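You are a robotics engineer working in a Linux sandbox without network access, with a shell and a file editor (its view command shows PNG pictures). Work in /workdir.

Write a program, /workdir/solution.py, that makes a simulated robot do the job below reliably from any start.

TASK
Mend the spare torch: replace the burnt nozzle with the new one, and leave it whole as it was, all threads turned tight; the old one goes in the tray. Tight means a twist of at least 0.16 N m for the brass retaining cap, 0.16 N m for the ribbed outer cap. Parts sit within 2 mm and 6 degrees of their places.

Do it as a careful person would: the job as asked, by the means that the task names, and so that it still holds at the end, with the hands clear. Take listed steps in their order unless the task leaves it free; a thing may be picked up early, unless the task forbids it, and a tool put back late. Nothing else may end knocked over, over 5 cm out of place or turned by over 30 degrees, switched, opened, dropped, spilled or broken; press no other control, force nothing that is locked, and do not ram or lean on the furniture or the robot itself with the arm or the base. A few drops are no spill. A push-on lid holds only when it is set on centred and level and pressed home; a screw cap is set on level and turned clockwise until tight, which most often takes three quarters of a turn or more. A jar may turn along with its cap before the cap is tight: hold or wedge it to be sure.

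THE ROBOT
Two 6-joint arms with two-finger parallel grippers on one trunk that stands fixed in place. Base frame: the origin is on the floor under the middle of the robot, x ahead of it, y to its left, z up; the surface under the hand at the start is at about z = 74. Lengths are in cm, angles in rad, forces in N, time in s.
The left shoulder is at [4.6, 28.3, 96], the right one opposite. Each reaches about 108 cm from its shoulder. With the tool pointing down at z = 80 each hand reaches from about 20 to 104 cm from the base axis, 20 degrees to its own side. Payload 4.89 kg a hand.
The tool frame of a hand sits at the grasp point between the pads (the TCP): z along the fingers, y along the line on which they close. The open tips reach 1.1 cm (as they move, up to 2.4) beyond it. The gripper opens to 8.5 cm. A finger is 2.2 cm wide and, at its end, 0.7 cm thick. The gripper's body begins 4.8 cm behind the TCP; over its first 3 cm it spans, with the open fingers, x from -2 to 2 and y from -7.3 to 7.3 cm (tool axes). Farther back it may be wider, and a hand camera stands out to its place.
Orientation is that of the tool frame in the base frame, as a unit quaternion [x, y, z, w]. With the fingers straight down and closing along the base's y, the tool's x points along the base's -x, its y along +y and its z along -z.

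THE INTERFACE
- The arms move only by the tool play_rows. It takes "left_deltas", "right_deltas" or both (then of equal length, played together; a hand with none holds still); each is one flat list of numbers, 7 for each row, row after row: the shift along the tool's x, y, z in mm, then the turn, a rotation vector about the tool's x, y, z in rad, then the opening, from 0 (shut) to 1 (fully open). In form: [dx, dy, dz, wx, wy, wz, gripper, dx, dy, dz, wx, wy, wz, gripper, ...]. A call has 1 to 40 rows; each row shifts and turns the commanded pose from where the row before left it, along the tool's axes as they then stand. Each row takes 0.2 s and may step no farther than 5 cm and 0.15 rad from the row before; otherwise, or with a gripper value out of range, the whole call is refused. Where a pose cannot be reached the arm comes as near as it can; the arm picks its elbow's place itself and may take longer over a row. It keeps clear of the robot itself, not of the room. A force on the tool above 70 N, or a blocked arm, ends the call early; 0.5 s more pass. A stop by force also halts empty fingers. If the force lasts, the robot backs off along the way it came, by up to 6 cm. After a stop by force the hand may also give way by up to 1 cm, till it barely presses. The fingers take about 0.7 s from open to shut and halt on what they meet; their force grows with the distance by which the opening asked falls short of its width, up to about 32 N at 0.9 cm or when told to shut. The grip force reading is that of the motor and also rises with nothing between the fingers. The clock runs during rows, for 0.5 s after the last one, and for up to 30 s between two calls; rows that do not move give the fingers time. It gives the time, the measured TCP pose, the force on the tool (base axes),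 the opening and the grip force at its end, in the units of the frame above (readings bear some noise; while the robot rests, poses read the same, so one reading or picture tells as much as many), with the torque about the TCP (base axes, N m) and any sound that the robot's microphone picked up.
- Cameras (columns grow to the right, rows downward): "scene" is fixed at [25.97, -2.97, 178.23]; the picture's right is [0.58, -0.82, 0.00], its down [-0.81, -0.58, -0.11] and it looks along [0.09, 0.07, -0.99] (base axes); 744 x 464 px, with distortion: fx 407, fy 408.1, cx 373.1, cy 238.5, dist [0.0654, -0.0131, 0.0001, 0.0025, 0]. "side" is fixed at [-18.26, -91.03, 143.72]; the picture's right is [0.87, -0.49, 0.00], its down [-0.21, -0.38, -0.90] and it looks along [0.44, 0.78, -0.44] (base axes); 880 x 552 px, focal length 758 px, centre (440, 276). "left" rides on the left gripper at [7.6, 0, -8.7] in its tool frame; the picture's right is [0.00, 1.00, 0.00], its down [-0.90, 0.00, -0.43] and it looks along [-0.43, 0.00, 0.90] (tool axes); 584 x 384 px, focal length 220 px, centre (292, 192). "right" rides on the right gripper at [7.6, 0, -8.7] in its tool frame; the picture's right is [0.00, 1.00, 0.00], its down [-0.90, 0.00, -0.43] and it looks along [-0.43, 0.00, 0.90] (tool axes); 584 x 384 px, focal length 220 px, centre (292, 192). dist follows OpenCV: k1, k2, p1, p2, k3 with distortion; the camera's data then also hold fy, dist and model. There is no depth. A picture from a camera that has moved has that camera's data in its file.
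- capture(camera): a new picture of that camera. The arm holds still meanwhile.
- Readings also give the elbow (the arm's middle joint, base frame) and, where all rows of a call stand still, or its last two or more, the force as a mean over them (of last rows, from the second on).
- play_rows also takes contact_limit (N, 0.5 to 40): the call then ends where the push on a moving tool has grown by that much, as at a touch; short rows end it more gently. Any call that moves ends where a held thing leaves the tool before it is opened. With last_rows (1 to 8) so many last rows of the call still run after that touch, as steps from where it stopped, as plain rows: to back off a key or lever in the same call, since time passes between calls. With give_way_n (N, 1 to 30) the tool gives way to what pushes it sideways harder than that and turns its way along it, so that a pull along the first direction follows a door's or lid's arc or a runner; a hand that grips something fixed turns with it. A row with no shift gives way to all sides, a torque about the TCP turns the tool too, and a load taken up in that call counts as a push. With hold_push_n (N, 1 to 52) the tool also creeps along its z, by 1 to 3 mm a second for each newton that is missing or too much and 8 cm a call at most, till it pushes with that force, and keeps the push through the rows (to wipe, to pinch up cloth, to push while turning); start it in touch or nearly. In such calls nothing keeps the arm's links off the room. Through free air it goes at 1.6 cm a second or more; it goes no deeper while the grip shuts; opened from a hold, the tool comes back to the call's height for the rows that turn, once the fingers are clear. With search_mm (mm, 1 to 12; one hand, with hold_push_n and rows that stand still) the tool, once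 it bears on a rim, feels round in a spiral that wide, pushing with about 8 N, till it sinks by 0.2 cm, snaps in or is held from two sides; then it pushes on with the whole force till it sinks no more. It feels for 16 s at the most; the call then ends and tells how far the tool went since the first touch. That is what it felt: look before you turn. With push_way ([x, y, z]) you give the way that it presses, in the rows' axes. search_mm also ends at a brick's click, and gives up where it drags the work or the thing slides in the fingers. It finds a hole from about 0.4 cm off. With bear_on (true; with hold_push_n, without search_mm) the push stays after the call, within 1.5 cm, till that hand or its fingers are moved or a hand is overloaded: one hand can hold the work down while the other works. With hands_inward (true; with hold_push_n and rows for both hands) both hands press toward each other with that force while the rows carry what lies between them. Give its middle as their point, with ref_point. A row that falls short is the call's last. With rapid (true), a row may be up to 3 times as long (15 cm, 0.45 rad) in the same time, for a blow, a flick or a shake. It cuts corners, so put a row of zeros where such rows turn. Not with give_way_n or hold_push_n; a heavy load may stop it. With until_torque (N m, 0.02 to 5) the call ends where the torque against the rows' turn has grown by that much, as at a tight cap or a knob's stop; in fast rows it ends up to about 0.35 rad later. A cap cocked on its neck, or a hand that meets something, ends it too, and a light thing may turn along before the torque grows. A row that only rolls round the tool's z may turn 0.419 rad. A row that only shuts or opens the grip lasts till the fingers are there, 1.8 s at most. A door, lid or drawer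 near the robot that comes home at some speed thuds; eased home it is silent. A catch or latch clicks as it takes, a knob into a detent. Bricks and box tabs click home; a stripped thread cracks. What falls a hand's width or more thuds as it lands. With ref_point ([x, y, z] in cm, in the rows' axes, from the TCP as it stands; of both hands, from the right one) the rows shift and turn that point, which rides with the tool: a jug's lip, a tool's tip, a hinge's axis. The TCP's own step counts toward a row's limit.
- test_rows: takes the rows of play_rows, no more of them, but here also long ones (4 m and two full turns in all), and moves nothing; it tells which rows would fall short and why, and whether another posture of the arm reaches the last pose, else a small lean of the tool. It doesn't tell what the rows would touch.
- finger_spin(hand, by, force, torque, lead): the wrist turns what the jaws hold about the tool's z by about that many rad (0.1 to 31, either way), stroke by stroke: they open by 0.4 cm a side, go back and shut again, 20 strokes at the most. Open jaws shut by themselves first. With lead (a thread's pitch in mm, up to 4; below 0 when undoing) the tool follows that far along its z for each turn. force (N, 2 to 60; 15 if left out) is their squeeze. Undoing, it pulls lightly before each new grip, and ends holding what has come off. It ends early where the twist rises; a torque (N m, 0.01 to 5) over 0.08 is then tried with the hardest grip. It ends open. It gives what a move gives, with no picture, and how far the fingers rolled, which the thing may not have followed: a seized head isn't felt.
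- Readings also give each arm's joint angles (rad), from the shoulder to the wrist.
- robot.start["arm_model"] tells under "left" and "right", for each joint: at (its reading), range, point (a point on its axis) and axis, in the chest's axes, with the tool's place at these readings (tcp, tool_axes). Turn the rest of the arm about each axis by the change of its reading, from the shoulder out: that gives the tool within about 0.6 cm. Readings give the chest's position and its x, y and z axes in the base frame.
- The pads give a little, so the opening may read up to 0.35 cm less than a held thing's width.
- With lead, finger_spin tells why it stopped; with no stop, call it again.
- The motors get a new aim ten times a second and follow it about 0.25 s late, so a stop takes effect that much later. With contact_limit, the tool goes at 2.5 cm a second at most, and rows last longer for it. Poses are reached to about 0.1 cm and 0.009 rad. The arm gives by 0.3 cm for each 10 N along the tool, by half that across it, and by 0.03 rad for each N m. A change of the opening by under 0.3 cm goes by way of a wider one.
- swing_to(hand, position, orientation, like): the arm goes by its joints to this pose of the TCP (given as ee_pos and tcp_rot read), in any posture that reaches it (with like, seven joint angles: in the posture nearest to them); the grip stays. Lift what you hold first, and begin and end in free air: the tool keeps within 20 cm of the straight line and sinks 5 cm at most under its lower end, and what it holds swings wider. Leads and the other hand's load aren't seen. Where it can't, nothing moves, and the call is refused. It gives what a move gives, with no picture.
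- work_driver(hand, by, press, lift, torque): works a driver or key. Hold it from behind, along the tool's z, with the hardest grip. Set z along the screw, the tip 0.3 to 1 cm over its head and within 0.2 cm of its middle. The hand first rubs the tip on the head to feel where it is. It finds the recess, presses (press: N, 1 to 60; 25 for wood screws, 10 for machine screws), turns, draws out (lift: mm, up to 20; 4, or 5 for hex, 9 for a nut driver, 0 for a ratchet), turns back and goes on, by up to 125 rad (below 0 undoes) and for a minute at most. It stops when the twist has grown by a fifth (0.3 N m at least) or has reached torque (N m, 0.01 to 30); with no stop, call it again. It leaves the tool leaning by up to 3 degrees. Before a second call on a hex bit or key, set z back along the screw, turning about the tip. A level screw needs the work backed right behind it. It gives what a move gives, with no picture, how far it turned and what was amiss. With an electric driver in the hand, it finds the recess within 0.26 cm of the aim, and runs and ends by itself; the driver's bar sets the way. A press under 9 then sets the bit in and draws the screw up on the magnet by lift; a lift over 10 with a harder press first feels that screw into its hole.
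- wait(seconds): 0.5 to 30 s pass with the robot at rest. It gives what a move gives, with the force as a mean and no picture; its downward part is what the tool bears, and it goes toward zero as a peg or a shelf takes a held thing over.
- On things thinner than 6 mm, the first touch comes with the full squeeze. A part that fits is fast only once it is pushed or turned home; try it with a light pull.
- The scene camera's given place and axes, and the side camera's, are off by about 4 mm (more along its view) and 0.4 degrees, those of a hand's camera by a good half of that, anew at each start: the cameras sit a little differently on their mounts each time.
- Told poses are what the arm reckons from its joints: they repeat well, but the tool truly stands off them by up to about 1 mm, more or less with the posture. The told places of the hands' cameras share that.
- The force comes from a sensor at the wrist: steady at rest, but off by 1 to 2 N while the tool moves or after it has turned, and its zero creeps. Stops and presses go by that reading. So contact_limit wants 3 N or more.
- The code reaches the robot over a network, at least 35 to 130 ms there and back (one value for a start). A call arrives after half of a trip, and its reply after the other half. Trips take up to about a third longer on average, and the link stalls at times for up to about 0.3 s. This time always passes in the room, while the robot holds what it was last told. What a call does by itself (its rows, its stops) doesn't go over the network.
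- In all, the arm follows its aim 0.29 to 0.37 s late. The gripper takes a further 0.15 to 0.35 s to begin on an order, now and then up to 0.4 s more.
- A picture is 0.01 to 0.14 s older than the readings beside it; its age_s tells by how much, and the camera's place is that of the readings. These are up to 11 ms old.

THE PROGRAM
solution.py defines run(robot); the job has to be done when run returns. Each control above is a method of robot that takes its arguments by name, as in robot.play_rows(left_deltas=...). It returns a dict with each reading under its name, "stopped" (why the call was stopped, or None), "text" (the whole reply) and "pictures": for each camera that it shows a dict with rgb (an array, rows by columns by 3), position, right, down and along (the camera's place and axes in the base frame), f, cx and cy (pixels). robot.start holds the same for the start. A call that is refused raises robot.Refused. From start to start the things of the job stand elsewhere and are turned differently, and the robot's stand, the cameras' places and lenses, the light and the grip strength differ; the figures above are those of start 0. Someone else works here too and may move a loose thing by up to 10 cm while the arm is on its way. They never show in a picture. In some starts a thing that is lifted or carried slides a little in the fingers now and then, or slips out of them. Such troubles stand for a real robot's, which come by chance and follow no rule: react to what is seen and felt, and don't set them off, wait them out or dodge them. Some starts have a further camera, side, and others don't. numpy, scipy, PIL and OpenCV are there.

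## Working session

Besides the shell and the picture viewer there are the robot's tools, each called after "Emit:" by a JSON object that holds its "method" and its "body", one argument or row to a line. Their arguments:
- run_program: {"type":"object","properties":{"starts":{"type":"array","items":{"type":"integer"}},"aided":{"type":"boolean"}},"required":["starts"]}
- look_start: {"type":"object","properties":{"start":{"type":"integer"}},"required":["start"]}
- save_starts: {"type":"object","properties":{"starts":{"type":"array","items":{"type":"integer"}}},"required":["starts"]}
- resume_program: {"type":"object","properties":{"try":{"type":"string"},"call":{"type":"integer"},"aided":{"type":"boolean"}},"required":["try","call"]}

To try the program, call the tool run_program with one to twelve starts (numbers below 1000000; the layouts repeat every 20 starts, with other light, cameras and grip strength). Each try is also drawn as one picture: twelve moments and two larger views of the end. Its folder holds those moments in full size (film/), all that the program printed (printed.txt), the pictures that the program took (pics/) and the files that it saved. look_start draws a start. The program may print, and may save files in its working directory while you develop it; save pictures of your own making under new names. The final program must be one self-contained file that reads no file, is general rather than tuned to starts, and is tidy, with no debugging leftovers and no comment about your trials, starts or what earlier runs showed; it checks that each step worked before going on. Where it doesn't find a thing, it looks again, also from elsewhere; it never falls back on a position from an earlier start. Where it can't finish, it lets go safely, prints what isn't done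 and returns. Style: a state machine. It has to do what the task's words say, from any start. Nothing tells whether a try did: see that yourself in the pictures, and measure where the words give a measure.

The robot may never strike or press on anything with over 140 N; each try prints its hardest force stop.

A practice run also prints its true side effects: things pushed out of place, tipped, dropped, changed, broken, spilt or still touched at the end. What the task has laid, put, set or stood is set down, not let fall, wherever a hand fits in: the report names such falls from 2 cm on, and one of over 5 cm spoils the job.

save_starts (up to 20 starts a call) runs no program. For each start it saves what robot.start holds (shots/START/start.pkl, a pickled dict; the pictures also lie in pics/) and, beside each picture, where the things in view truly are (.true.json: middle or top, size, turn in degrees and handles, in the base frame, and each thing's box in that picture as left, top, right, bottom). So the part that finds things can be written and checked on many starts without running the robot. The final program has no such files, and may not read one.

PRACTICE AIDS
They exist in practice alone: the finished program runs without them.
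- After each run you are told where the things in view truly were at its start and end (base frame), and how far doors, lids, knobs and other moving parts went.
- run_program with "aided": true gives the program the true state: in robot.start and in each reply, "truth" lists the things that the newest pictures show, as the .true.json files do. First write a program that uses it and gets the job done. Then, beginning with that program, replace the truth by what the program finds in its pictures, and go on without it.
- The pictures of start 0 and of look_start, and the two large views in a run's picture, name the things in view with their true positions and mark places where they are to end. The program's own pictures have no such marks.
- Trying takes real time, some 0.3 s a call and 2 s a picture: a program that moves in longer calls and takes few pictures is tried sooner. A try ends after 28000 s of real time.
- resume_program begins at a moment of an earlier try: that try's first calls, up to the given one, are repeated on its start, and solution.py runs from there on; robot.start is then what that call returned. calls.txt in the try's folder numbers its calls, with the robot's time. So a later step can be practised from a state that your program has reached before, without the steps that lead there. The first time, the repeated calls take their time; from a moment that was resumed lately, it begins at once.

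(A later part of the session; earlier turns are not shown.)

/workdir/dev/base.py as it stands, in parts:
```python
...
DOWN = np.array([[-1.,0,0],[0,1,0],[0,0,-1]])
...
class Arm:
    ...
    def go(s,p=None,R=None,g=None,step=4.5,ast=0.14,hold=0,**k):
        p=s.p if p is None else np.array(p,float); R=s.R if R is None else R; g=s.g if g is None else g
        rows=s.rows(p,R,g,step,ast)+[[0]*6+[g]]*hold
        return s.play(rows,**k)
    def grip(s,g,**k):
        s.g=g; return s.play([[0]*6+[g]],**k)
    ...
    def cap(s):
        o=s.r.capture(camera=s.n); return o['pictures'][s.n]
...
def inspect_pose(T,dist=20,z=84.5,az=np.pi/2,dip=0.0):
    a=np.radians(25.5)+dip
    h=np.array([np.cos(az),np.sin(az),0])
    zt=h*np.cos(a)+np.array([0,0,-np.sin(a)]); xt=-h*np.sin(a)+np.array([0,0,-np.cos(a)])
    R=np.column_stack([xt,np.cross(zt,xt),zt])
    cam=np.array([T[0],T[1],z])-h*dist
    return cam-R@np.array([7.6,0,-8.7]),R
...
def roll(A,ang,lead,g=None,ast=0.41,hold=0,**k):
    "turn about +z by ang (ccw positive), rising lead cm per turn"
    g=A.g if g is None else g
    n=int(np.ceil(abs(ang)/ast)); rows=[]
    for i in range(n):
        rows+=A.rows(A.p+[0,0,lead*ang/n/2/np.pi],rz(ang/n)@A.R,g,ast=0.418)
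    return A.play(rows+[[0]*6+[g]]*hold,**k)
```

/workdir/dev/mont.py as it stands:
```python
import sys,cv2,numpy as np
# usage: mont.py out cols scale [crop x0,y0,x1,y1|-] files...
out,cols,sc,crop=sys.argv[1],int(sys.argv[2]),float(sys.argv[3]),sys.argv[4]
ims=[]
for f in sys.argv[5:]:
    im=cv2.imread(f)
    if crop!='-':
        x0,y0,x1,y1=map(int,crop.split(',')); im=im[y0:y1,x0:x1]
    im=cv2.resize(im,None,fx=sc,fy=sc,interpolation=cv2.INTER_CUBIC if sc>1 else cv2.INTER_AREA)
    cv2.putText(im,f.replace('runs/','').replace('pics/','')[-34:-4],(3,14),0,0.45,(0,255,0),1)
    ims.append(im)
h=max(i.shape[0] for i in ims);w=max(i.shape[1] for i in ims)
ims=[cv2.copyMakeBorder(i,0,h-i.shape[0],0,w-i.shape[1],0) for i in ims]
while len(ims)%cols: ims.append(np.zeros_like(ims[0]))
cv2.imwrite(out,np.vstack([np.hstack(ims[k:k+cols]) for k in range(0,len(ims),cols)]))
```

Emit:
{"method": "resume_program", "body": {
  "try": "runs/007_start0",
  "call": 62,
  "aided": true
}}

```text
start 0: the program ran to its end; ended at 259 s after 68 calls; force stops 0; side effects: none; picture: runs/008_start0/film.png
truly, at the start (base frame, cm): new nozzle middle [37.8, 30.8, 75.6], turned -99.0 degrees; torch shield middle [38.0, 0.0, 86.9], turned -90.0 degrees; ribbed outer cap middle [38.0, 0.0, 83.9], turned -90.0 degrees; tip tray top [37.5, -20.9, 74.4], turned -106.0 degrees; torch leaflet middle [65.7, 5.8, 87.3], turned -78.0 degrees; nozzle peg board middle [37.0, 20.6, 75.0], turned -98.0 degrees
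truly, at the end (base frame, cm): swirl ring middle [38.0, 0.0, 84.1], turned -90.0 degrees; new nozzle middle [37.8, 30.8, 75.6], turned -99.0 degrees; torch shield middle [28.0, 10.0, 75.1], turned -90.0 degrees; brass retaining cap middle [48.1, 22.0, 76.2], turned 15.0 degrees; ribbed outer cap middle [50.0, 12.0, 77.2], turned 41.0 degrees; burnt nozzle middle [38.0, 0.0, 85.8], turned -90.0 degrees; tip tray top [37.5, -20.9, 74.4], turned -106.0 degrees; spare torch head middle [38.0, 0.0, 79.6], turned -90.0 degrees; tray middle [37.5, -20.9, 75.4], turned -106.0 degrees; nozzle peg board middle [37.0, 20.6, 75.0], turned -98.0 degrees; torch leaflet middle [65.7, 5.8, 87.3], turned -78.0 degrees; black rest button middle [52.4, -48.8, 76.3], turned -90.0 degrees; blue heel post middle [57.8, -48.8, 76.7], turned -90.0 degrees
  0.01] open 3.89 ff 31.9 stop stopped in row 10 (left hand): the force on the tool changed by as much as was asked; the commanded pose now lies on the row's line, as far along as the tool got
      swirl ring [38.0, 0.0, 84.1] [2.1, 2.1, 1.7] yaw -90.0 tilt 0 [83.2, 84.9]
      new nozzle [37.8, 30.8, 75.6] [2.4, 2.4, 3.2] yaw -99.0 tilt 0 [74.0, 77.2]
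      torch shield [28.0, 10.0, 75.1] [3.3, 3.3, 2.3] yaw -90.0 tilt 0 [74.0, 76.3]
      brass retaining cap [48.1, 21.9, 76.3] [4.0, 4.0, 4.5] yaw 15.0 tilt 0 [74.0, 78.5]
      ribbed outer cap [50.0, 12.0, 77.2] [5.2, 5.2, 6.4] yaw 41.0 tilt 0 [74.0, 80.4]
      burnt nozzle [38.0, 0.0, 85.8] [2.4, 2.4, 3.2] yaw -90.0 tilt 0 [84.2, 87.4]
      spare torch head [38.0, 0.0, 79.6] [12.4, 10.0, 11.2] yaw -90.0 tilt 0 [74.0, 85.2]
      new nozzle [37.8, 30.8, 75.6] [2.4, 2.4, 3.2] yaw -99.0 tilt 0 [74.0, 77.2]
      torch shield [28.0, 10.0, 75.1] [3.3, 3.3, 2.3] yaw -90.0 tilt 0 [74.0, 76.3]
      brass retaining cap [48.1, 22.0, 76.2] [4.0, 4.0, 4.5] yaw 15.0 tilt 0 [74.0, 78.5]
      ribbed outer cap [50.0, 12.0, 77.2] [5.2, 5.2, 6.4] yaw 41.0 tilt 0 [74.0, 80.4]
      burnt nozzle [38.0, 0.0, 85.8] [2.4, 2.4, 3.2] yaw -90.0 tilt 0 [84.2, 87.4]
      spare torch head [38.0, 0.0, 79.6] [12.4, 10.0, 11.2] yaw -90.0 tilt 0 [74.0, 85.2]
      swirl ring [38.0, 0.0, 84.1] [2.1, 2.1, 1.7] yaw -90.0 tilt 0 [83.2, 84.9]
      new nozzle [37.8, 30.8, 75.6] [2.4, 2.4, 3.2] yaw -99.0 tilt 0 [74.0, 77.2]
      torch shield [28.0, 10.0, 75.1] [3.3, 3.3, 2.3] yaw -90.0 tilt 0 [74.0, 76.3]
      brass retaining cap [48.1, 22.0, 76.2] [4.0, 4.0, 4.5] yaw 15.0 tilt 0 [74.0, 78.5]
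      ribbed outer cap [50.0, 12.0, 77.2] [5.2, 5.2, 6.4] yaw 41.0 tilt 0 [74.0, 80.4]
      burnt nozzle [38.0, 0.0, 85.8] [2.4, 2.4, 3.2] yaw -90.0 tilt 0 [84.2, 87.4]
      spare torch head [38.0, 0.0, 79.6] [12.4, 10.0, 11.2] yaw -90.0 tilt 0 [74.0, 85.2]
      swirl ring [38.0, 0.0, 84.1] [2.1, 2.1, 1.7] yaw -90.0 tilt 0 [83.2, 84.9]
      new nozzle [37.8, 30.8, 75.6] [2.4, 2.4, 3.2] yaw -99.0 tilt 0 [74.0, 77.2]
      torch shield [28.0, 10.0, 75.1] [3.3, 3.3, 2.3] yaw -90.0 tilt 0 [74.0, 76.3]
      brass retaining cap [48.1, 22.0, 76.2] [4.0, 4.0, 4.5] yaw 15.0 tilt 0 [74.0, 78.5]
      ribbed outer cap [50.0, 12.0, 77.2] [5.2, 5.2, 6.4] yaw 41.0 tilt 0 [74.0, 80.4]
      burnt nozzle [38.0, 0.0, 85.8] [2.4, 2.4, 3.2] yaw -90.0 tilt 0 [84.2, 87.4]
      spare torch head [38.0, 0.0, 79.6] [12.4, 10.0, 11.2] yaw -90.0 tilt 0 [74.0, 85.2]
```

```bash
cd /workdir; d=$(ls -d runs/* | tail -1); echo $d; grep -v -e "new nozzle" -e "ribbed" -e "torch head" $d/printed.txt | cut -c1-170 | head -64; python3 dev/mont.py pics/m1.png 4 1.9 190,80,394,340 $(ls $d/pics/*.png | tail -8)
```

```text
runs/008_start0
at shield t 156.2 p [38.02  0.02 88.22] cmd [38.   0.  88.2] rot [0.    0.002 0.008] F [-0.3  0.5  0.2] M [-0.08 -0.05  0.  ] open 4.72 ff 0.0 stop None
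grip t 158.2 p [38.02  0.01 88.24] cmd [38.   0.  88.2] rot [0.    0.002 0.008] F [ 0.4 -0.3  0.3] M [-0.14  0.04  0.  ] open 3.28 ff 32.1 stop None
      torch shield [38.0, 0.1, 86.9] [3.3, 3.3, 2.3] yaw -90.0 tilt 0 [85.7, 88.0]
      brass retaining cap [38.0, 0.0, 84.1] [4.0, 4.0, 4.5] yaw -90.0 tilt 0 [81.8, 86.3]
up t 159.3 p [38.03  0.02 88.45] cmd [38.    0.   88.45] rot [0.    0.002 0.008] F [-0.2 -0.1 -1.1] M [-0.07 -0.06 -0.01] open 3.28 ff 31.8 stop None
up t 160.3 p [38.    0.03 88.76] cmd [38.   0.  88.7] rot [0.    0.002 0.008] F [-0.2  0.3 -1.1] M [-0.05 -0.02 -0.01] open 3.28 ff 31.9 stop None
up t 161.2 p [38.02  0.03 88.95] cmd [38.    0.   88.95] rot [0.    0.002 0.008] F [ 0.3  0.6 -0.8] M [-0.07  0.06 -0.01] open 3.28 ff 32.1 stop None
      torch shield [38.0, 0.1, 91.6] [3.3, 3.3, 2.3] yaw -90.0 tilt 0 [90.5, 92.8]
      brass retaining cap [38.0, 0.0, 84.1] [4.0, 4.0, 4.5] yaw -90.0 tilt 0 [81.8, 86.3]
above t 165.6 p [28.02 10.   77.13] cmd [28.  10.  77.1] rot [0.    0.002 0.008] F [ 0.   0.6 -0.7] M [-0.1   0.01 -0.01] open 3.28 ff 32.0 stop None
down t 167.8 p [28.02  9.96 76.5 ] cmd [28.02  9.96 76.5 ] rot [0.    0.002 0.008] F [ 0.4 -0.8  0.6] M [0.08 0.03 0.  ] open 3.28 ff 31.4 stop stopped in row 8 (left han
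      torch shield [28.0, 10.0, 75.2] [3.3, 3.3, 2.3] yaw -90.0 tilt 0 [74.0, 76.3]
      brass retaining cap [38.0, 0.0, 84.1] [4.0, 4.0, 4.5] yaw -90.0 tilt 0 [81.8, 86.3]
      torch shield [28.0, 10.0, 75.1] [3.3, 3.3, 2.3] yaw -90.0 tilt 0 [74.0, 76.3]
      brass retaining cap [38.0, 0.0, 84.1] [4.0, 4.0, 4.5] yaw -90.0 tilt 0 [81.8, 86.3]
      torch shield [28.0, 10.0, 75.1] [3.3, 3.3, 2.3] yaw -90.0 tilt 0 [74.0, 76.3]
      brass retaining cap [38.0, 0.0, 84.1] [4.0, 4.0, 4.5] yaw -90.0 tilt 0 [81.8, 86.3]
      burnt nozzle [38.0, 0.0, 85.8] [2.4, 2.4, 3.2] yaw -90.0 tilt 0 [84.2, 87.4]
back t 183.5 p [37.89 -0.05 84.49] cmd [38.   0.  84.5] rot [-0.011  0.     2.716] F [-2.4  2.3  3.2] M [-0.39 -0.26 -0.08] open 5.08 ff 0.0 stop None
grip t 184.9 p [37.94 -0.05 84.51] cmd [38.   0.  84.5] rot [-0.003  0.     2.719] F [-2.7  1.8  3.4] M [-0.47 -0.38 -0.06] open 3.96 ff 32.1 stop None
roll t 185.9 p [37.93 -0.05 84.51] cmd [38.     0.    84.502] rot [0.    0.    2.814] F [-2.5  2.2  3. ] M [-0.43 -0.33 -0.15] open 3.92 ff 31.9 stop None
roll t 186.8 p [37.92 -0.05 84.52] cmd [38.     0.    84.505] rot [0.    0.    2.907] F [-2.5  2.2  3. ] M [-0.38 -0.27 -0.38] open 3.83 ff 31.7 stop None
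roll t 187.8 p [37.92 -0.06 84.52] cmd [38.     0.    84.507] rot [0.    0.    3.008] F [-2.1  2.4  3.5] M [-0.42 -0.24 -0.37] open 3.83 ff 32.1 stop None
roll t 188.8 p [37.92 -0.07 84.52] cmd [38.    0.   84.51] rot [0.    0.    3.102] F [-2.6  2.1  3.3] M [-0.38 -0.34 -0.3 ] open 3.83 ff 32.2 stop None
roll t 189.8 p [37.92 -0.07 84.52] cmd [38.     0.    84.512] rot [-0.    -0.    -3.076] F [-2.4  2.5  4. ] M [-0.43 -0.31 -0.24] open 3.83 ff 31.5 stop None
roll t 190.7 p [37.92 -0.08 84.53] cmd [38.     0.    84.514] rot [-0.    -0.    -2.971] F [-2.7  2.8  3. ] M [-0.49 -0.36 -0.17] open 3.83 ff 32.0 stop None
roll t 191.7 p [37.92 -0.09 84.53] cmd [38.     0.    84.517] rot [-0.    -0.    -2.875] F [-3.   2.9  3. ] M [-0.51 -0.39 -0.13] open 3.83 ff 31.4 stop None
roll t 192.7 p [37.92 -0.09 84.53] cmd [38.     0.    84.519] rot [ 0.003 -0.    -2.77 ] F [-5.8  0.7  3.7] M [-0.49 -0.4  -0.12] open 3.83 ff 32.1 stop None
roll t 196.0 p [37.95 -0.02 84.67] cmd [38.     0.    84.638] rot [0.    0.    2.229] F [ 3.  -3.4 -3.5] M [0.53 0.38 0.04] open 3.83 ff 31.9 stop None
      torch shield [28.0, 10.0, 75.1] [3.3, 3.3, 2.3] yaw -90.0 tilt 0 [74.0, 76.3]
      brass retaining cap [38.0, 0.0, 84.2] [4.0, 4.0, 4.5] yaw -127.0 tilt 0 [82.0, 86.5]
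      burnt nozzle [38.0, 0.0, 85.8] [2.4, 2.4, 3.2] yaw -90.0 tilt 0 [84.2, 87.4]
up t 197.0 p [37.95 -0.02 84.67] cmd [38.     0.    84.888] rot [0.    0.    2.229] F [ 3.8 -4.1 -9.2] M [0.5  0.37 0.07] open 3.83 ff 31.6 stop None
back t 203.3 p [37.9  -0.02 84.66] cmd [38.     0.    84.638] rot [-0.011  0.     2.719] F [-3.   3.   2.9] M [-0.48 -0.36 -0.09] open 4.91 ff 0.0 stop None
grip t 205.3 p [37.91 -0.03 84.68] cmd [38.     0.    84.638] rot [-0.008  0.003  2.721] F [-1.8  2.7  3.3] M [-0.46 -0.25 -0.05] open 3.89 ff 32.0 stop None
roll t 209.1 p [37.93 -0.01 84.79] cmd [38.     0.    84.777] rot [ 0.002 -0.002  2.233] F [ 1.2 -2.2 -2. ] M [0.33 0.2  0.02] open 3.89 ff 31.4 stop None
      torch shield [28.0, 10.0, 75.1] [3.3, 3.3, 2.3] yaw -90.0 tilt 0 [74.0, 76.3]
      brass retaining cap [38.0, 0.0, 84.4] [4.0, 4.0, 4.5] yaw -156.0 tilt 0 [82.1, 86.6]
      burnt nozzle [38.0, 0.0, 85.8] [2.4, 2.4, 3.2] yaw -90.0 tilt 0 [84.2, 87.4]
up t 210.1 p [37.93 -0.01 84.79] cmd [38.     0.    85.027] rot [ 0.002 -0.002  2.235] F [ 2.3 -3.1 -8.5] M [0.37 0.19 0.05] open 3.89 ff 31.7 stop None
back t 216.4 p [37.94 -0.07 84.79] cmd [38.     0.    84.777] rot [-0.006  0.     2.722] F [-1.8  2.5  2.6] M [-0.41 -0.18 -0.09] open 4.91 ff 0.1 stop None
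grip t 218.4 p [37.94 -0.06 84.79] cmd [38.     0.    84.777] rot [-0.006  0.003  2.724] F [-2.4  2.6  2.1] M [-0.42 -0.3  -0.07] open 3.92 ff 32.1 stop None
roll t 222.3 p [37.96 -0.06 84.92] cmd [38.     0.    84.915] rot [-0.002  0.002  2.238] F [ 2.9 -2.4 -3.1] M [0.25 0.49 0.04] open 3.89 ff 31.6 stop None
      torch shield [28.0, 10.0, 75.1] [3.3, 3.3, 2.3] yaw -90.0 tilt 0 [74.0, 76.3]
      brass retaining cap [38.0, 0.0, 84.5] [4.0, 4.0, 4.5] yaw 174.0 tilt 0 [82.3, 86.8]
      burnt nozzle [38.0, 0.0, 85.8] [2.4, 2.4, 3.2] yaw -90.0 tilt 0 [84.2, 87.4]
up t 223.2 p [37.96 -0.06 84.93] cmd [38.     0.    85.165] rot [-0.002  0.     2.239] F [  3.9  -3.4 -11.2] M [0.28 0.43 0.08] open 3.83 ff 31.9 stop None
back t 229.6 p [37.93 -0.07 84.93] cmd [38.     0.    84.915] rot [-0.006 -0.003  2.712] F [-2.7  2.4  3.3] M [-0.4  -0.31 -0.09] open 4.91 ff 0.0 stop None
grip t 230.9 p [37.94 -0.07 84.93] cmd [38.     0.    84.915] rot [-0.006 -0.006  2.714] F [-2.5  1.9  2.9] M [-0.33 -0.29 -0.08] open 3.92 ff 32.1 stop None
roll t 234.7 p [37.94 -0.04 85.03] cmd [38.     0.    85.054] rot [-0.002 -0.002  2.235] F [ 2.5 -2.1 -4.4] M [0.33 0.3  0.08] open 3.89 ff 31.9 stop None
      torch shield [28.0, 10.0, 75.1] [3.3, 3.3, 2.3] yaw -90.0 tilt 0 [74.0, 76.3]
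      brass retaining cap [38.0, 0.0, 84.6] [4.0, 4.0, 4.5] yaw 143.0 tilt 0 [82.3, 86.9]
      burnt nozzle [38.0, 0.0, 85.8] [2.4, 2.4, 3.2] yaw -90.0 tilt 0 [84.2, 87.4]
up t 235.7 p [37.94 -0.04 85.31] cmd [38.     0.    85.304] rot [-0.002 -0.002  2.232] F [ 3.5 -2.5 -4.3] M [0.39 0.43 0.07] open 3.89 ff 31.8 stop None
      swirl ring [38.0, 0.0, 84.1] [2.1, 2.1, 1.7] yaw -90.0 tilt 0 [83.2, 84.9]
      torch shield [28.0, 10.0, 75.1] [3.3, 3.3, 2.3] yaw -90.0 tilt 0 [74.0, 76.3]
      brass retaining cap [37.9, 0.0, 91.6] [4.0, 4.0, 4.5] yaw 15.0 tilt 0 [89.3, 93.8]
      burnt nozzle [38.0, 0.0, 85.8] [2.4, 2.4, 3.2] yaw -90.0 tilt 0 [84.2, 87.4]
above t 242.9 p [48.06 21.92 77.44] cmd [48.  22.  77.3] rot [ 0.    -0.004 -0.006] F [ 0.7 -0.1 -0.5] M [ 0.01  0.11 -0.01] open 3.89 ff 32.0 stop None
down t 245.5 p [48.17 21.88 76.7 ] cmd [48.17 21.88 76.7 ] rot [ 0.    -0.002 -0.006] F [-1.1 -0.3 -0.6] M [ 0.03 -0.13  0.01] open 3.89 ff 31.9 stop stopped in row 10 (l
      swirl ring [38.0, 0.0, 84.1] [2.1, 2.1, 1.7] yaw -90.0 tilt 0 [83.2, 84.9]
      torch shield [28.0, 10.0, 75.1] [3.3, 3.3, 2.3] yaw -90.0 tilt 0 [74.0, 76.3]
      brass retaining cap [48.1, 21.9, 76.3] [4.0, 4.0, 4.5] yaw 15.0 tilt 0 [74.0, 78.5]
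      burnt nozzle [38.0, 0.0, 85.8] [2.4, 2.4, 3.2] yaw -90.0 tilt 0 [84.2, 87.4]
```

View /workdir/pics/m1.png

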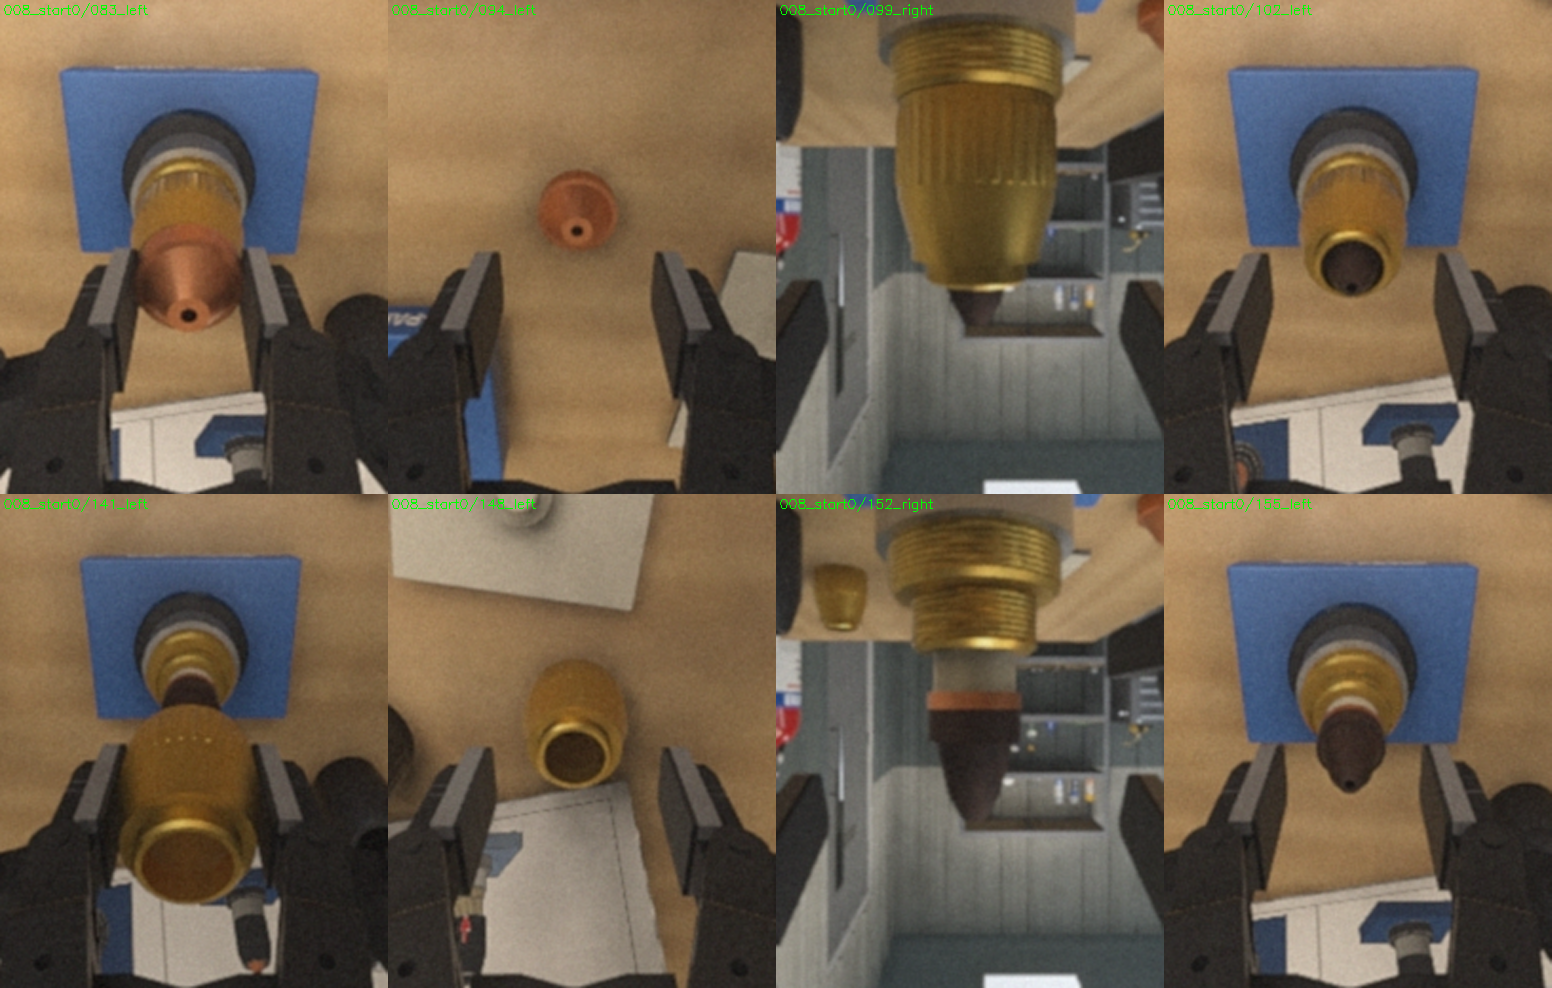

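```bash
cd /workdir; cat >> dev/base.py <<'EOF'
def t1(o,n):
    t=[t for t in o.get('truth',[]) if n in t['name']]
    return '' if not t else f"| {n} {t[0]['centre']} y{t[0]['yaw']} t{t[0]['tilt']} {t[0]['foot_top_z']}"
def lg(A,tag,n=None):
    print(tag,A.o['t'],A.mp,'cz %.2f q7 %.2f'%(A.p[2],A.q[6]),'F',A.F,'Mz',A.M[2],'op',A.open,(A.o['stopped'] or '')[:70],A.o.get('sound',''),[k for k in A.o if not k.startswith(('left','right','chest')) and k not in('t','text','truth','pictures','stopped')],t1(A.o,n) if n else '',flush=True)
EOF
cat > dev/e4.py <<'EOF'
def run(robot):
    L=Arm(robot,'left'); Rr=Arm(robot,'right')
    T=np.array([38.,0])
    def insp(d=11,z=84.5):
        L.go([38,0,108])
        p,R=inspect_pose(T,d,z=z); Rr.go(p,R,hold=1,step=3); robot.capture(camera='right')
        p,R=inspect_pose(T,24,z=84.5); Rr.go(p,R)
    def put(xy,z,g,n,up=0.6):
        L.go([*xy,L.p[2]]); L.go([*xy,z+up],hold=1); lg(L,'above',n)
        L.go([*xy,z-0.6],step=0.15,contact_limit=3); lg(L,'down',n)
        if g is None: return
        L.grip(g); L.go([*xy,z+4],hold=1); L.cap(); lg(L,'rel',n)
        L.go([*xy,96])
    def pick(xy,z,g,n):
        L.go([*xy,96],DOWN,g=g); L.go([*xy,z],hold=2); L.grip(0); lg(L,'grip',n); L.cap(); L.go([*xy,96])
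    def screw(z,g,n):
        for k in range(6):
            if k:
                L.go([38,0,L.p[2]]);roll(L,2.9-L.q[6],0,hold=1); lg(L,'back',n)
                L.grip(0); lg(L,'grip',n)
            m0=L.M[2]
            for j in range(4):
                roll(L,-1.45,0.15,until_torque=0.15); lg(L,'roll',n)
                if L.o['stopped']: break
            if L.o['stopped']: break
            L.grip(g)
        for j in range(2):
            roll(L,-0.05,0.15); lg(L,'fine',n)
        L.grip(g); lg(L,'open',n)
        L.go([38,0,90]);roll(L,0.66-L.q[6],0,hold=1); L.cap(); L.go([38,0,96],DOWN)
    L.go([38,0,86.8],DOWN,g=0.42,hold=2); L.grip(0); lg(L,'grip','burnt'); L.cap()
    for i in range(2):
        L.go(L.p+[0,0,0.3]); lg(L,'up','burnt')
    L.go([38,0,93])
    insp()
    Rr.go([38,-25,105]); Rr.go([35,-52,112],DOWN)
    L.go([38,0,96])
    put([37.5,-20.9],86.8-10.2+0.4,0.42,'burnt')
    pick([37.8,30.8],76.6,0.45,'new')
    put([38,0],86.8,0.42,'new',up=3.5)
    pick([48.1,22.0],76.7,0.62,'brass')
    L.go([38,0,96]); roll(L,2.9-L.q[6],0)
    put([38,0],84.95,None,'brass',up=5)
    screw(84.5,0.58,'brass')
    pick([28,10],76.5,0.55,'shield')
    put([38,0],88.2,0.55,'shield',up=2.5)
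    pick([50,12],77.6,0.75,'ribbed')
    L.go([38,0,96]); roll(L,2.9-L.q[6],0)
    put([38,0],84.65,None,'ribbed',up=7.5)
    screw(84.2,0.72,'ribbed')
    L.go([38,20,105])
EOF
cat dev/base.py dev/e4.py > solution.py; tail -1 runs/008_start0/calls.txt
```

```text
130 258.6 s capture
```

Emit:
{"method": "resume_program", "body": {
  "try": "runs/008_start0",
  "call": 130,
  "aided": true
}}

```text
start 0: the program ran to its end; ended at 485 s after 130 calls; force stops 0; side effects: none; picture: runs/009_start0/film.png
truly, at the start (base frame, cm): new nozzle middle [37.8, 30.8, 75.6], turned -99.0 degrees; torch shield middle [38.0, 0.0, 86.9], turned -90.0 degrees; ribbed outer cap middle [38.0, 0.0, 83.9], turned -90.0 degrees; tip tray top [37.5, -20.9, 74.4], turned -106.0 degrees; torch leaflet middle [65.7, 5.8, 87.3], turned -78.0 degrees; nozzle peg board middle [37.0, 20.6, 75.0], turned -98.0 degrees
truly, at the end (base frame, cm): torch shield middle [38.0, 0.0, 86.9], turned -89.0 degrees; brass retaining cap middle [38.0, 0.0, 84.1], turned 147.0 degrees; ribbed outer cap middle [38.0, 0.0, 83.9], turned 175.0 degrees; burnt nozzle middle [37.6, -20.8, 76.0], turned -90.0 degrees; tip tray top [37.5, -20.9, 74.4], turned -106.0 degrees; nozzle peg board middle [37.0, 20.6, 75.0], turned -98.0 degrees; spare torch head middle [38.0, 0.0, 79.6], turned -90.0 degrees; torch leaflet middle [65.7, 5.8, 87.3], turned -78.0 degrees; brass locating pin middle [52.4, -54.2, 77.0], turned -90.0 degrees; black rest button middle [52.4, -48.8, 76.3], turned -90.0 degrees; black rest button middle [52.4, -59.6, 76.3], turned -90.0 degrees; blue heel post middle [57.8, -48.8, 76.7], turned -90.0 degrees; black rest button middle [57.8, -54.2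, 76.3], turned -90.0 degrees; brass locating pin middle [57.8, -59.6, 77.0], turned -90.0 degrees
 0.0, 84.2] y-162.0 t0 [81.0, 87.4]
grip 444.2 [37.94  0.02 84.74] cz 84.69 q7 2.90 F [-0.5 -8.2 -3.1] Mz 0.12 op 5.11   [] | ribbed [38.0, 0.0, 84.2] y-161.0 t0 [81.0, 87.4]
roll 445.8 [38.07  0.02 84.7 ] cz 84.66 q7 1.45 F [-1.3 -2.9  2.8] Mz 0.0 op 5.11   [] | ribbed [38.0, 0.0, 84.2] y116.0 t0 [80.9, 87.4]
roll 447.4 [38.06 -0.12 84.67] cz 84.62 q7 0.00 F [-1.8 -6.4  3.9] Mz -0.02 op 5.11   [] | ribbed [38.0, 0.0, 84.1] y32.0 t0 [80.9, 87.3]
roll 448.9 [38.01 -0.03 84.65] cz 84.59 q7 -1.45 F [-3.7 -3.5  3.4] Mz -0.02 op 5.04   [] | ribbed [38.0, 0.0, 84.1] y-47.0 t0 [80.9, 87.3]
roll 450.5 [38.04 -0.09 84.61] cz 84.55 q7 -2.90 F [-0.1 -7.8  2. ] Mz 0.03 op 5.04   [] | ribbed [38.0, 0.0, 84.1] y-130.0 t0 [80.8, 87.3]
back 457.3 [38.06  0.13 84.52] cz 84.55 q7 2.90 F [ 5.  -5.2 -5.5] Mz 0.15 op 6.16   [] | ribbed [38.0, 0.0, 84.1] y-130.0 t0 [80.8, 87.3]
grip 459.4 [37.92  0.01 84.55] cz 84.55 q7 2.90 F [ 0.4 -8.5 -5. ] Mz 0.14 op 5.08   [] | ribbed [38.0, 0.0, 84.1] y-130.0 t0 [80.8, 87.3]
roll 460.9 [38.06  0.03 84.53] cz 84.52 q7 1.45 F [-1.5 -3.   3.5] Mz -0.01 op 5.08   [] | ribbed [38.0, 0.0, 84.0] y147.0 t0 [80.8, 87.2]
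roll 462.5 [38.04 -0.11 84.49] cz 84.48 q7 0.00 F [-0.9 -6.1  2.5] Mz -0.01 op 5.08   [] | ribbed [38.0, 0.0, 84.0] y64.0 t0 [80.8, 87.2]
roll 464.2 [37.98 -0.08 84.47] cz 84.45 q7 -1.45 F [-5.2 -5.2  5.2] Mz -0.02 op 5.04   [] | ribbed [38.0, 0.0, 83.9] y-17.0 t0 [80.7, 87.2]
roll 465.8 [37.99 -0.07 84.44] cz 84.41 q7 -2.90 F [-3.1 -6.5  2.2] Mz 0.04 op 5.04   [] | ribbed [38.0, 0.0, 83.9] y-100.0 t0 [80.7, 87.1]
back 472.5 [38.11  0.14 84.34] cz 84.41 q7 2.91 F [ 5.2 -5.7 -5.1] Mz 0.16 op 6.16   [] | ribbed [38.0, 0.0, 83.9] y-100.0 t0 [80.7, 87.1]
grip 474.5 [37.97 -0.01 84.4 ] cz 84.41 q7 2.90 F [  2.2 -10.6  -3.8] Mz 0.16 op 5.08   [] | ribbed [38.0, 0.0, 83.9] y-100.0 t0 [80.7, 87.1]
roll 476.5 [38.11  0.03 84.37] cz 84.37 q7 1.46 F [-0.5  0.7  2.9] Mz -0.03 op 5.04 stopped in row 4 (left hand): the torque grew by the amount asked; the  ['stopped in row 4 (left hand)'] | ribbed [38.0, 0.0, 83.9] y180.0 t0 [80.7, 87.1]
fine 477.5 [38.12  0.03 84.37] cz 84.37 q7 1.42 F [-0.7  0.2  3.1] Mz 0.21 op 5.04   [] | ribbed [38.0, 0.0, 83.9] y178.0 t0 [80.7, 87.1]
fine 478.5 [38.12  0.02 84.37] cz 84.37 q7 1.37 F [-1.3  0.   2.8] Mz 0.24 op 5.04   [] | ribbed [38.0, 0.0, 83.9] y175.0 t0 [80.7, 87.1]
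open 479.8 [38.12  0.02 84.36] cz 84.37 q7 1.36 F [-1.9  0.4  2.4] Mz -0.04 op 6.16   [] | ribbed [38.0, 0.0, 83.9] y175.0 t0 [80.7, 87.1]
```

```bash
cd /workdir; d=$(ls -d runs/* | tail -1); echo $d; head -n -14 $d/printed.txt | cut -c1-230 ; python3 dev/mont.py pics/m1.png 6 1.3 190,80,394,340 $(ls $d/pics/*.png | tail -12)
```

```text
runs/009_start0
grip 262.2 [38.01 -0.01 86.78] cz 86.80 q7 0.66 F [-0.6  0.1 -0.3] Mz 0.01 op 2.39   [] | burnt [38.0, 0.0, 85.8] y-90.0 t1 [84.2, 87.4]
up 263.3 [37.98 -0.   87.09] cz 87.10 q7 0.66 F [-0.4  0.3 -1.2] Mz 0.0 op 2.39   [] | burnt [38.0, 0.0, 86.1] y-90.0 t1 [84.5, 87.7]
up 264.2 [38.   -0.01 87.39] cz 87.40 q7 0.66 F [-0.5  0.6 -1.5] Mz 0.0 op 2.39   [] | burnt [38.0, 0.1, 86.4] y-90.0 t1 [84.8, 88.0]
above 281.0 [ 37.52 -20.88  77.57] cz 77.60 q7 0.91 F [-0.6 -0.4 -1.3] Mz 0.01 op 2.39   [] | burnt [37.5, -20.8, 76.6] y-90.0 t0 [75.0, 78.2]
down 282.9 [ 37.53 -20.92  77.  ] cz 77.00 q7 0.91 F [-0.6  0.8  1.1] Mz 0.0 op 2.39 stopped in row 6 (left hand): the force on the tool changed by as much  ['stopped in row 6 (left hand)'] | burnt [37.6, -20.9, 76.0] y-90.0 t0 [7
rel 285.4 [ 37.5  -20.9   80.94] cz 81.00 q7 0.91 F [ 0.   0.1 -0.3] Mz -0.02 op 3.6   [] | burnt [37.6, -20.8, 76.0] y-90.0 t0 [74.4, 77.6]
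grip 294.2 [37.71 30.81 76.63] cz 76.60 q7 -0.07 F [-0.4  0.3  0.3] Mz 0.0 op 2.36   [] 
above 299.6 [38.01 -0.   90.29] cz 90.30 q7 0.66 F [-0.5 -0.5  0.2] Mz 0.01 op 2.36   [] | new [38.2, 0.1, 89.3] y-99.0 t0 [87.6, 90.9]
down 304.7 [37.96  0.03 87.36] cz 87.36 q7 0.66 F [ 0.2  0.3 -0.5] Mz 0.0 op 2.36 stopped in row 23 (left hand): the force on the tool changed by as muc  ['stopped in row 23 (left hand)'] | new [38.1, 0.1, 86.3] y-100.0 t0 [84.7, 
rel 307.7 [38.03 -0.01 90.83] cz 90.80 q7 0.66 F [1.  1.  0.3] Mz -0.01 op 3.56   [] | new [38.0, 0.0, 85.8] y-106.0 t0 [84.2, 87.4]
grip 315.2 [48.05 22.05 76.69] cz 76.70 q7 0.16 F [ 0.7  0.8 -0.2] Mz 0.0 op 3.83   [] | brass [48.1, 22.1, 76.3] y15.0 t0 [74.0, 78.5]
above 323.5 [38.02 -0.01 89.94] cz 89.95 q7 2.89 F [ 2.7 -1.9 -4.6] Mz 0.09 op 3.83   [] | brass [38.0, 0.1, 89.5] y143.0 t0 [87.2, 91.8]
down 331.0 [38.04 -0.12 85.02] cz 85.02 q7 2.89 F [ 0.3 -0.8 -1.9] Mz -0.02 op 3.83 stopped in row 35 (left hand): the force on the tool changed by as muc  ['stopped in row 35 (left hand)'] | brass [38.0, 0.0, 84.6] y143.0 t0 [82.
roll 332.6 [37.93 -0.13 84.98] cz 84.99 q7 1.45 F [-4.9 -0.7  0.9] Mz 0.0 op 3.83   [] | brass [38.0, 0.0, 84.5] y60.0 t0 [82.3, 86.8]
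roll 334.1 [37.93 -0.02 84.95] cz 84.95 q7 0.00 F [-5.3  3.5  2.6] Mz -0.02 op 3.83   [] | brass [38.0, 0.0, 84.5] y-23.0 t0 [82.2, 86.7]
roll 335.7 [38.01  0.   84.9 ] cz 84.92 q7 -1.45 F [-3.1  3.3  1.7] Mz 0.0 op 3.83   [] | brass [38.0, 0.0, 84.4] y-106.0 t0 [82.2, 86.7]
roll 337.3 [38.07 -0.11 84.88] cz 84.88 q7 -2.90 F [ 0.2 -0.2 -0.7] Mz 0.02 op 3.83   [] | brass [38.0, 0.0, 84.4] y171.0 t0 [82.2, 86.7]
back 343.6 [38.01  0.09 84.87] cz 84.88 q7 2.90 F [ 4.9 -4.6 -6. ] Mz 0.13 op 4.91   [] | brass [38.0, 0.0, 84.4] y171.0 t0 [82.2, 86.7]
grip 345.9 [37.93  0.01 84.9 ] cz 84.88 q7 2.90 F [ 2.2 -6.7 -5.7] Mz 0.1 op 3.89   [] | brass [38.0, 0.0, 84.4] y171.0 t0 [82.2, 86.7]
roll 347.4 [38.05  0.03 84.86] cz 84.85 q7 1.45 F [-0.5 -0.3  2.3] Mz -0.02 op 3.89   [] | brass [38.0, 0.0, 84.4] y89.0 t0 [82.1, 86.6]
roll 349.0 [38.06 -0.13 84.81] cz 84.81 q7 0.00 F [-0.8 -6.   1.6] Mz -0.02 op 3.89   [] | brass [38.0, 0.0, 84.3] y6.0 t0 [82.1, 86.6]
roll 350.6 [37.94 -0.17 84.78] cz 84.78 q7 -1.45 F [-3.6 -7.6  2.2] Mz -0.02 op 3.89   [] | brass [38.0, 0.0, 84.3] y-77.0 t0 [82.1, 86.6]
roll 352.1 [37.91 -0.03 84.74] cz 84.74 q7 -2.90 F [-5.  -3.8  0.8] Mz 0.02 op 3.89   [] | brass [38.0, 0.0, 84.3] y-160.0 t0 [82.0, 86.5]
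back 359.0 [38.04  0.09 84.71] cz 84.74 q7 2.90 F [ 5.3 -5.2 -5.7] Mz 0.16 op 4.91   [] | brass [38.0, 0.0, 84.3] y-161.0 t0 [82.0, 86.5]
grip 360.6 [37.98 -0.01 84.72] cz 84.74 q7 2.90 F [ 2.3 -7.3 -4.1] Mz 0.11 op 3.92   [] | brass [38.0, 0.0, 84.3] y-160.0 t0 [82.0, 86.5]
roll 362.1 [38.02 -0.01 84.7 ] cz 84.71 q7 1.46 F [ 0.2 -0.9  0.2] Mz -0.01 op 3.89   [] | brass [38.0, 0.0, 84.2] y120.0 t0 [82.0, 86.5]
roll 363.7 [38.03 -0.12 84.66] cz 84.67 q7 0.02 F [-0.3 -5.3  2.8] Mz -0.01 op 3.89   [] | brass [38.0, 0.0, 84.2] y38.0 t0 [82.0, 86.5]
roll 365.3 [37.95 -0.11 84.62] cz 84.64 q7 -1.44 F [-3.6 -3.9  1.6] Mz -0.01 op 3.89   [] | brass [38.0, 0.0, 84.2] y-46.0 t0 [81.9, 86.4]
roll 366.9 [37.93 -0.   84.59] cz 84.60 q7 -2.89 F [-3.2 -7.   0. ] Mz 0.0 op 3.89   [] | brass [38.0, 0.0, 84.1] y-129.0 t0 [81.9, 86.4]
back 373.6 [38.02  0.06 84.53] cz 84.60 q7 2.89 F [ 5.  -5.3 -5.3] Mz 0.14 op 4.91   [] | brass [38.0, 0.0, 84.1] y-129.0 t0 [81.9, 86.4]
grip 375.9 [37.94  0.01 84.56] cz 84.60 q7 2.90 F [ 1.9 -6.9 -4.9] Mz 0.13 op 3.89   [] | brass [38.0, 0.0, 84.1] y-128.0 t0 [81.9, 86.4]
roll 377.7 [38.06 -0.02 84.52] cz 84.52 q7 1.49 F [-0.8  0.   1.3] Mz -0.3 op 3.89 stopped in row 4 (left hand): the torque grew by the amount asked; the  ['stopped in row 4 (left hand)'] | brass [38.0, 0.0, 84.1] y151.0 t0 [81.9,
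fine 378.7 [38.06 -0.02 84.52] cz 84.52 q7 1.46 F [-1.3  0.8  1.9] Mz 0.22 op 3.89   [] | brass [38.0, 0.0, 84.1] y150.0 t0 [81.9, 86.4]
fine 379.6 [38.07 -0.02 84.52] cz 84.52 q7 1.41 F [-1.3  1.   2.4] Mz 0.25 op 3.89   [] | brass [38.0, 0.0, 84.1] y147.0 t0 [81.9, 86.4]
open 381.0 [38.06 -0.02 84.52] cz 84.52 q7 1.40 F [-1.4  0.9  1.8] Mz -0.04 op 4.91   [] | brass [38.0, 0.0, 84.1] y147.0 t0 [81.9, 86.4]
grip 391.6 [27.9  10.01 76.52] cz 76.50 q7 0.62 F [-2.5  2.7  2.8] Mz -0.07 op 3.28   [] | shield [28.0, 10.1, 75.2] y-90.0 t0 [74.0, 76.3]
above 396.4 [37.99  0.04 90.67] cz 90.70 q7 0.67 F [-1.9  1.4  2.6] Mz -0.08 op 3.28   [] | shield [38.1, 0.1, 89.3] y-90.0 t0 [88.2, 90.5]
down 400.3 [37.96 -0.02 88.59] cz 88.59 q7 0.67 F [-1.1  0.2 -1.6] Mz -0.01 op 3.28 stopped in row 16 (left hand): the force on the tool changed by as muc  ['stopped in row 16 (left hand)'] | shield [38.1, 0.0, 87.3] y-90.0 t0 [86
rel 402.9 [37.99  0.05 92.28] cz 92.20 q7 0.67 F [ 0.2  0.4 -1.1] Mz 0.0 op 4.68   [] | shield [38.0, 0.0, 86.9] y-89.0 t0 [85.8, 88.1]
grip 409.7 [49.97 12.11 77.71] cz 77.60 q7 0.35 F [-0.6  0.4 -0.4] Mz 0.01 op 5.08   [] | ribbed [50.0, 12.2, 77.2] y42.0 t0 [74.0, 80.5]
above 417.3 [37.97  0.07 92.2 ] cz 92.15 q7 2.89 F [ 2.4 -2.8 -4.1] Mz 0.09 op 5.08   [] | ribbed [38.0, 0.2, 91.7] y169.0 t0 [88.5, 95.0]
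down 429.0 [37.97 -0.07 84.83] cz 84.83 q7 2.89 F [-0.4 -0.8  0.8] Mz 0.0 op 5.08 stopped in row 11 (left hand): the force on the tool changed by as muc  ['stopped in row 11 (left hand)'] | ribbed [38.0, 0.0, 84.3] y170.0 t0 [81.1
roll 430.6 [37.97 -0.06 84.79] cz 84.80 q7 1.46 F [-1.2 -2.8  0.8] Mz 0.01 op 5.08   [] | ribbed [38.0, 0.0, 84.3] y88.0 t0 [81.1, 87.5]
roll 432.1 [37.98 -0.07 84.74] cz 84.76 q7 0.00 F [-2.3 -3.2  1.8] Mz -0.03 op 5.08   [] | ribbed [38.0, 0.0, 84.3] y4.0 t0 [81.0, 87.5]
roll 433.7 [37.97 -0.07 84.7 ] cz 84.73 q7 -1.45 F [-2.1 -3.1  1.1] Mz -0.03 op 5.08   [] | ribbed [38.0, 0.0, 84.2] y-79.0 t0 [81.0, 87.4]
roll 435.3 [37.97 -0.05 84.68] cz 84.69 q7 -2.90 F [-1.  -5.7  0.3] Mz 0.03 op 5.08   [] | ribbed [38.0, 0.0, 84.2] y-162.0 t0 [81.0, 87.4]
back 442.0 [38.1   0.16 84.65] cz 84.69 q7 2.90 F [ 4.6 -5.7 -5.9] Mz 0.14 op 6.12   [] | ribbed [38.0, 0.0, 84.2] y-162.0 t0 [81.0, 87.4]
grip 444.2 [37.94  0.02 84.74] cz 84.69 q7 2.90 F [-0.5 -8.2 -3.1] Mz 0.12 op 5.11   [] | ribbed [38.0, 0.0, 84.2] y-161.0 t0 [81.0, 87.4]
roll 445.8 [38.07  0.02 84.7 ] cz 84.66 q7 1.45 F [-1.3 -2.9  2.8] Mz 0.0 op 5.11   [] | ribbed [38.0, 0.0, 84.2] y116.0 t0 [80.9, 87.4]
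roll 447.4 [38.06 -0.12 84.67] cz 84.62 q7 0.00 F [-1.8 -6.4  3.9] Mz -0.02 op 5.11   [] | ribbed [38.0, 0.0, 84.1] y32.0 t0 [80.9, 87.3]
```

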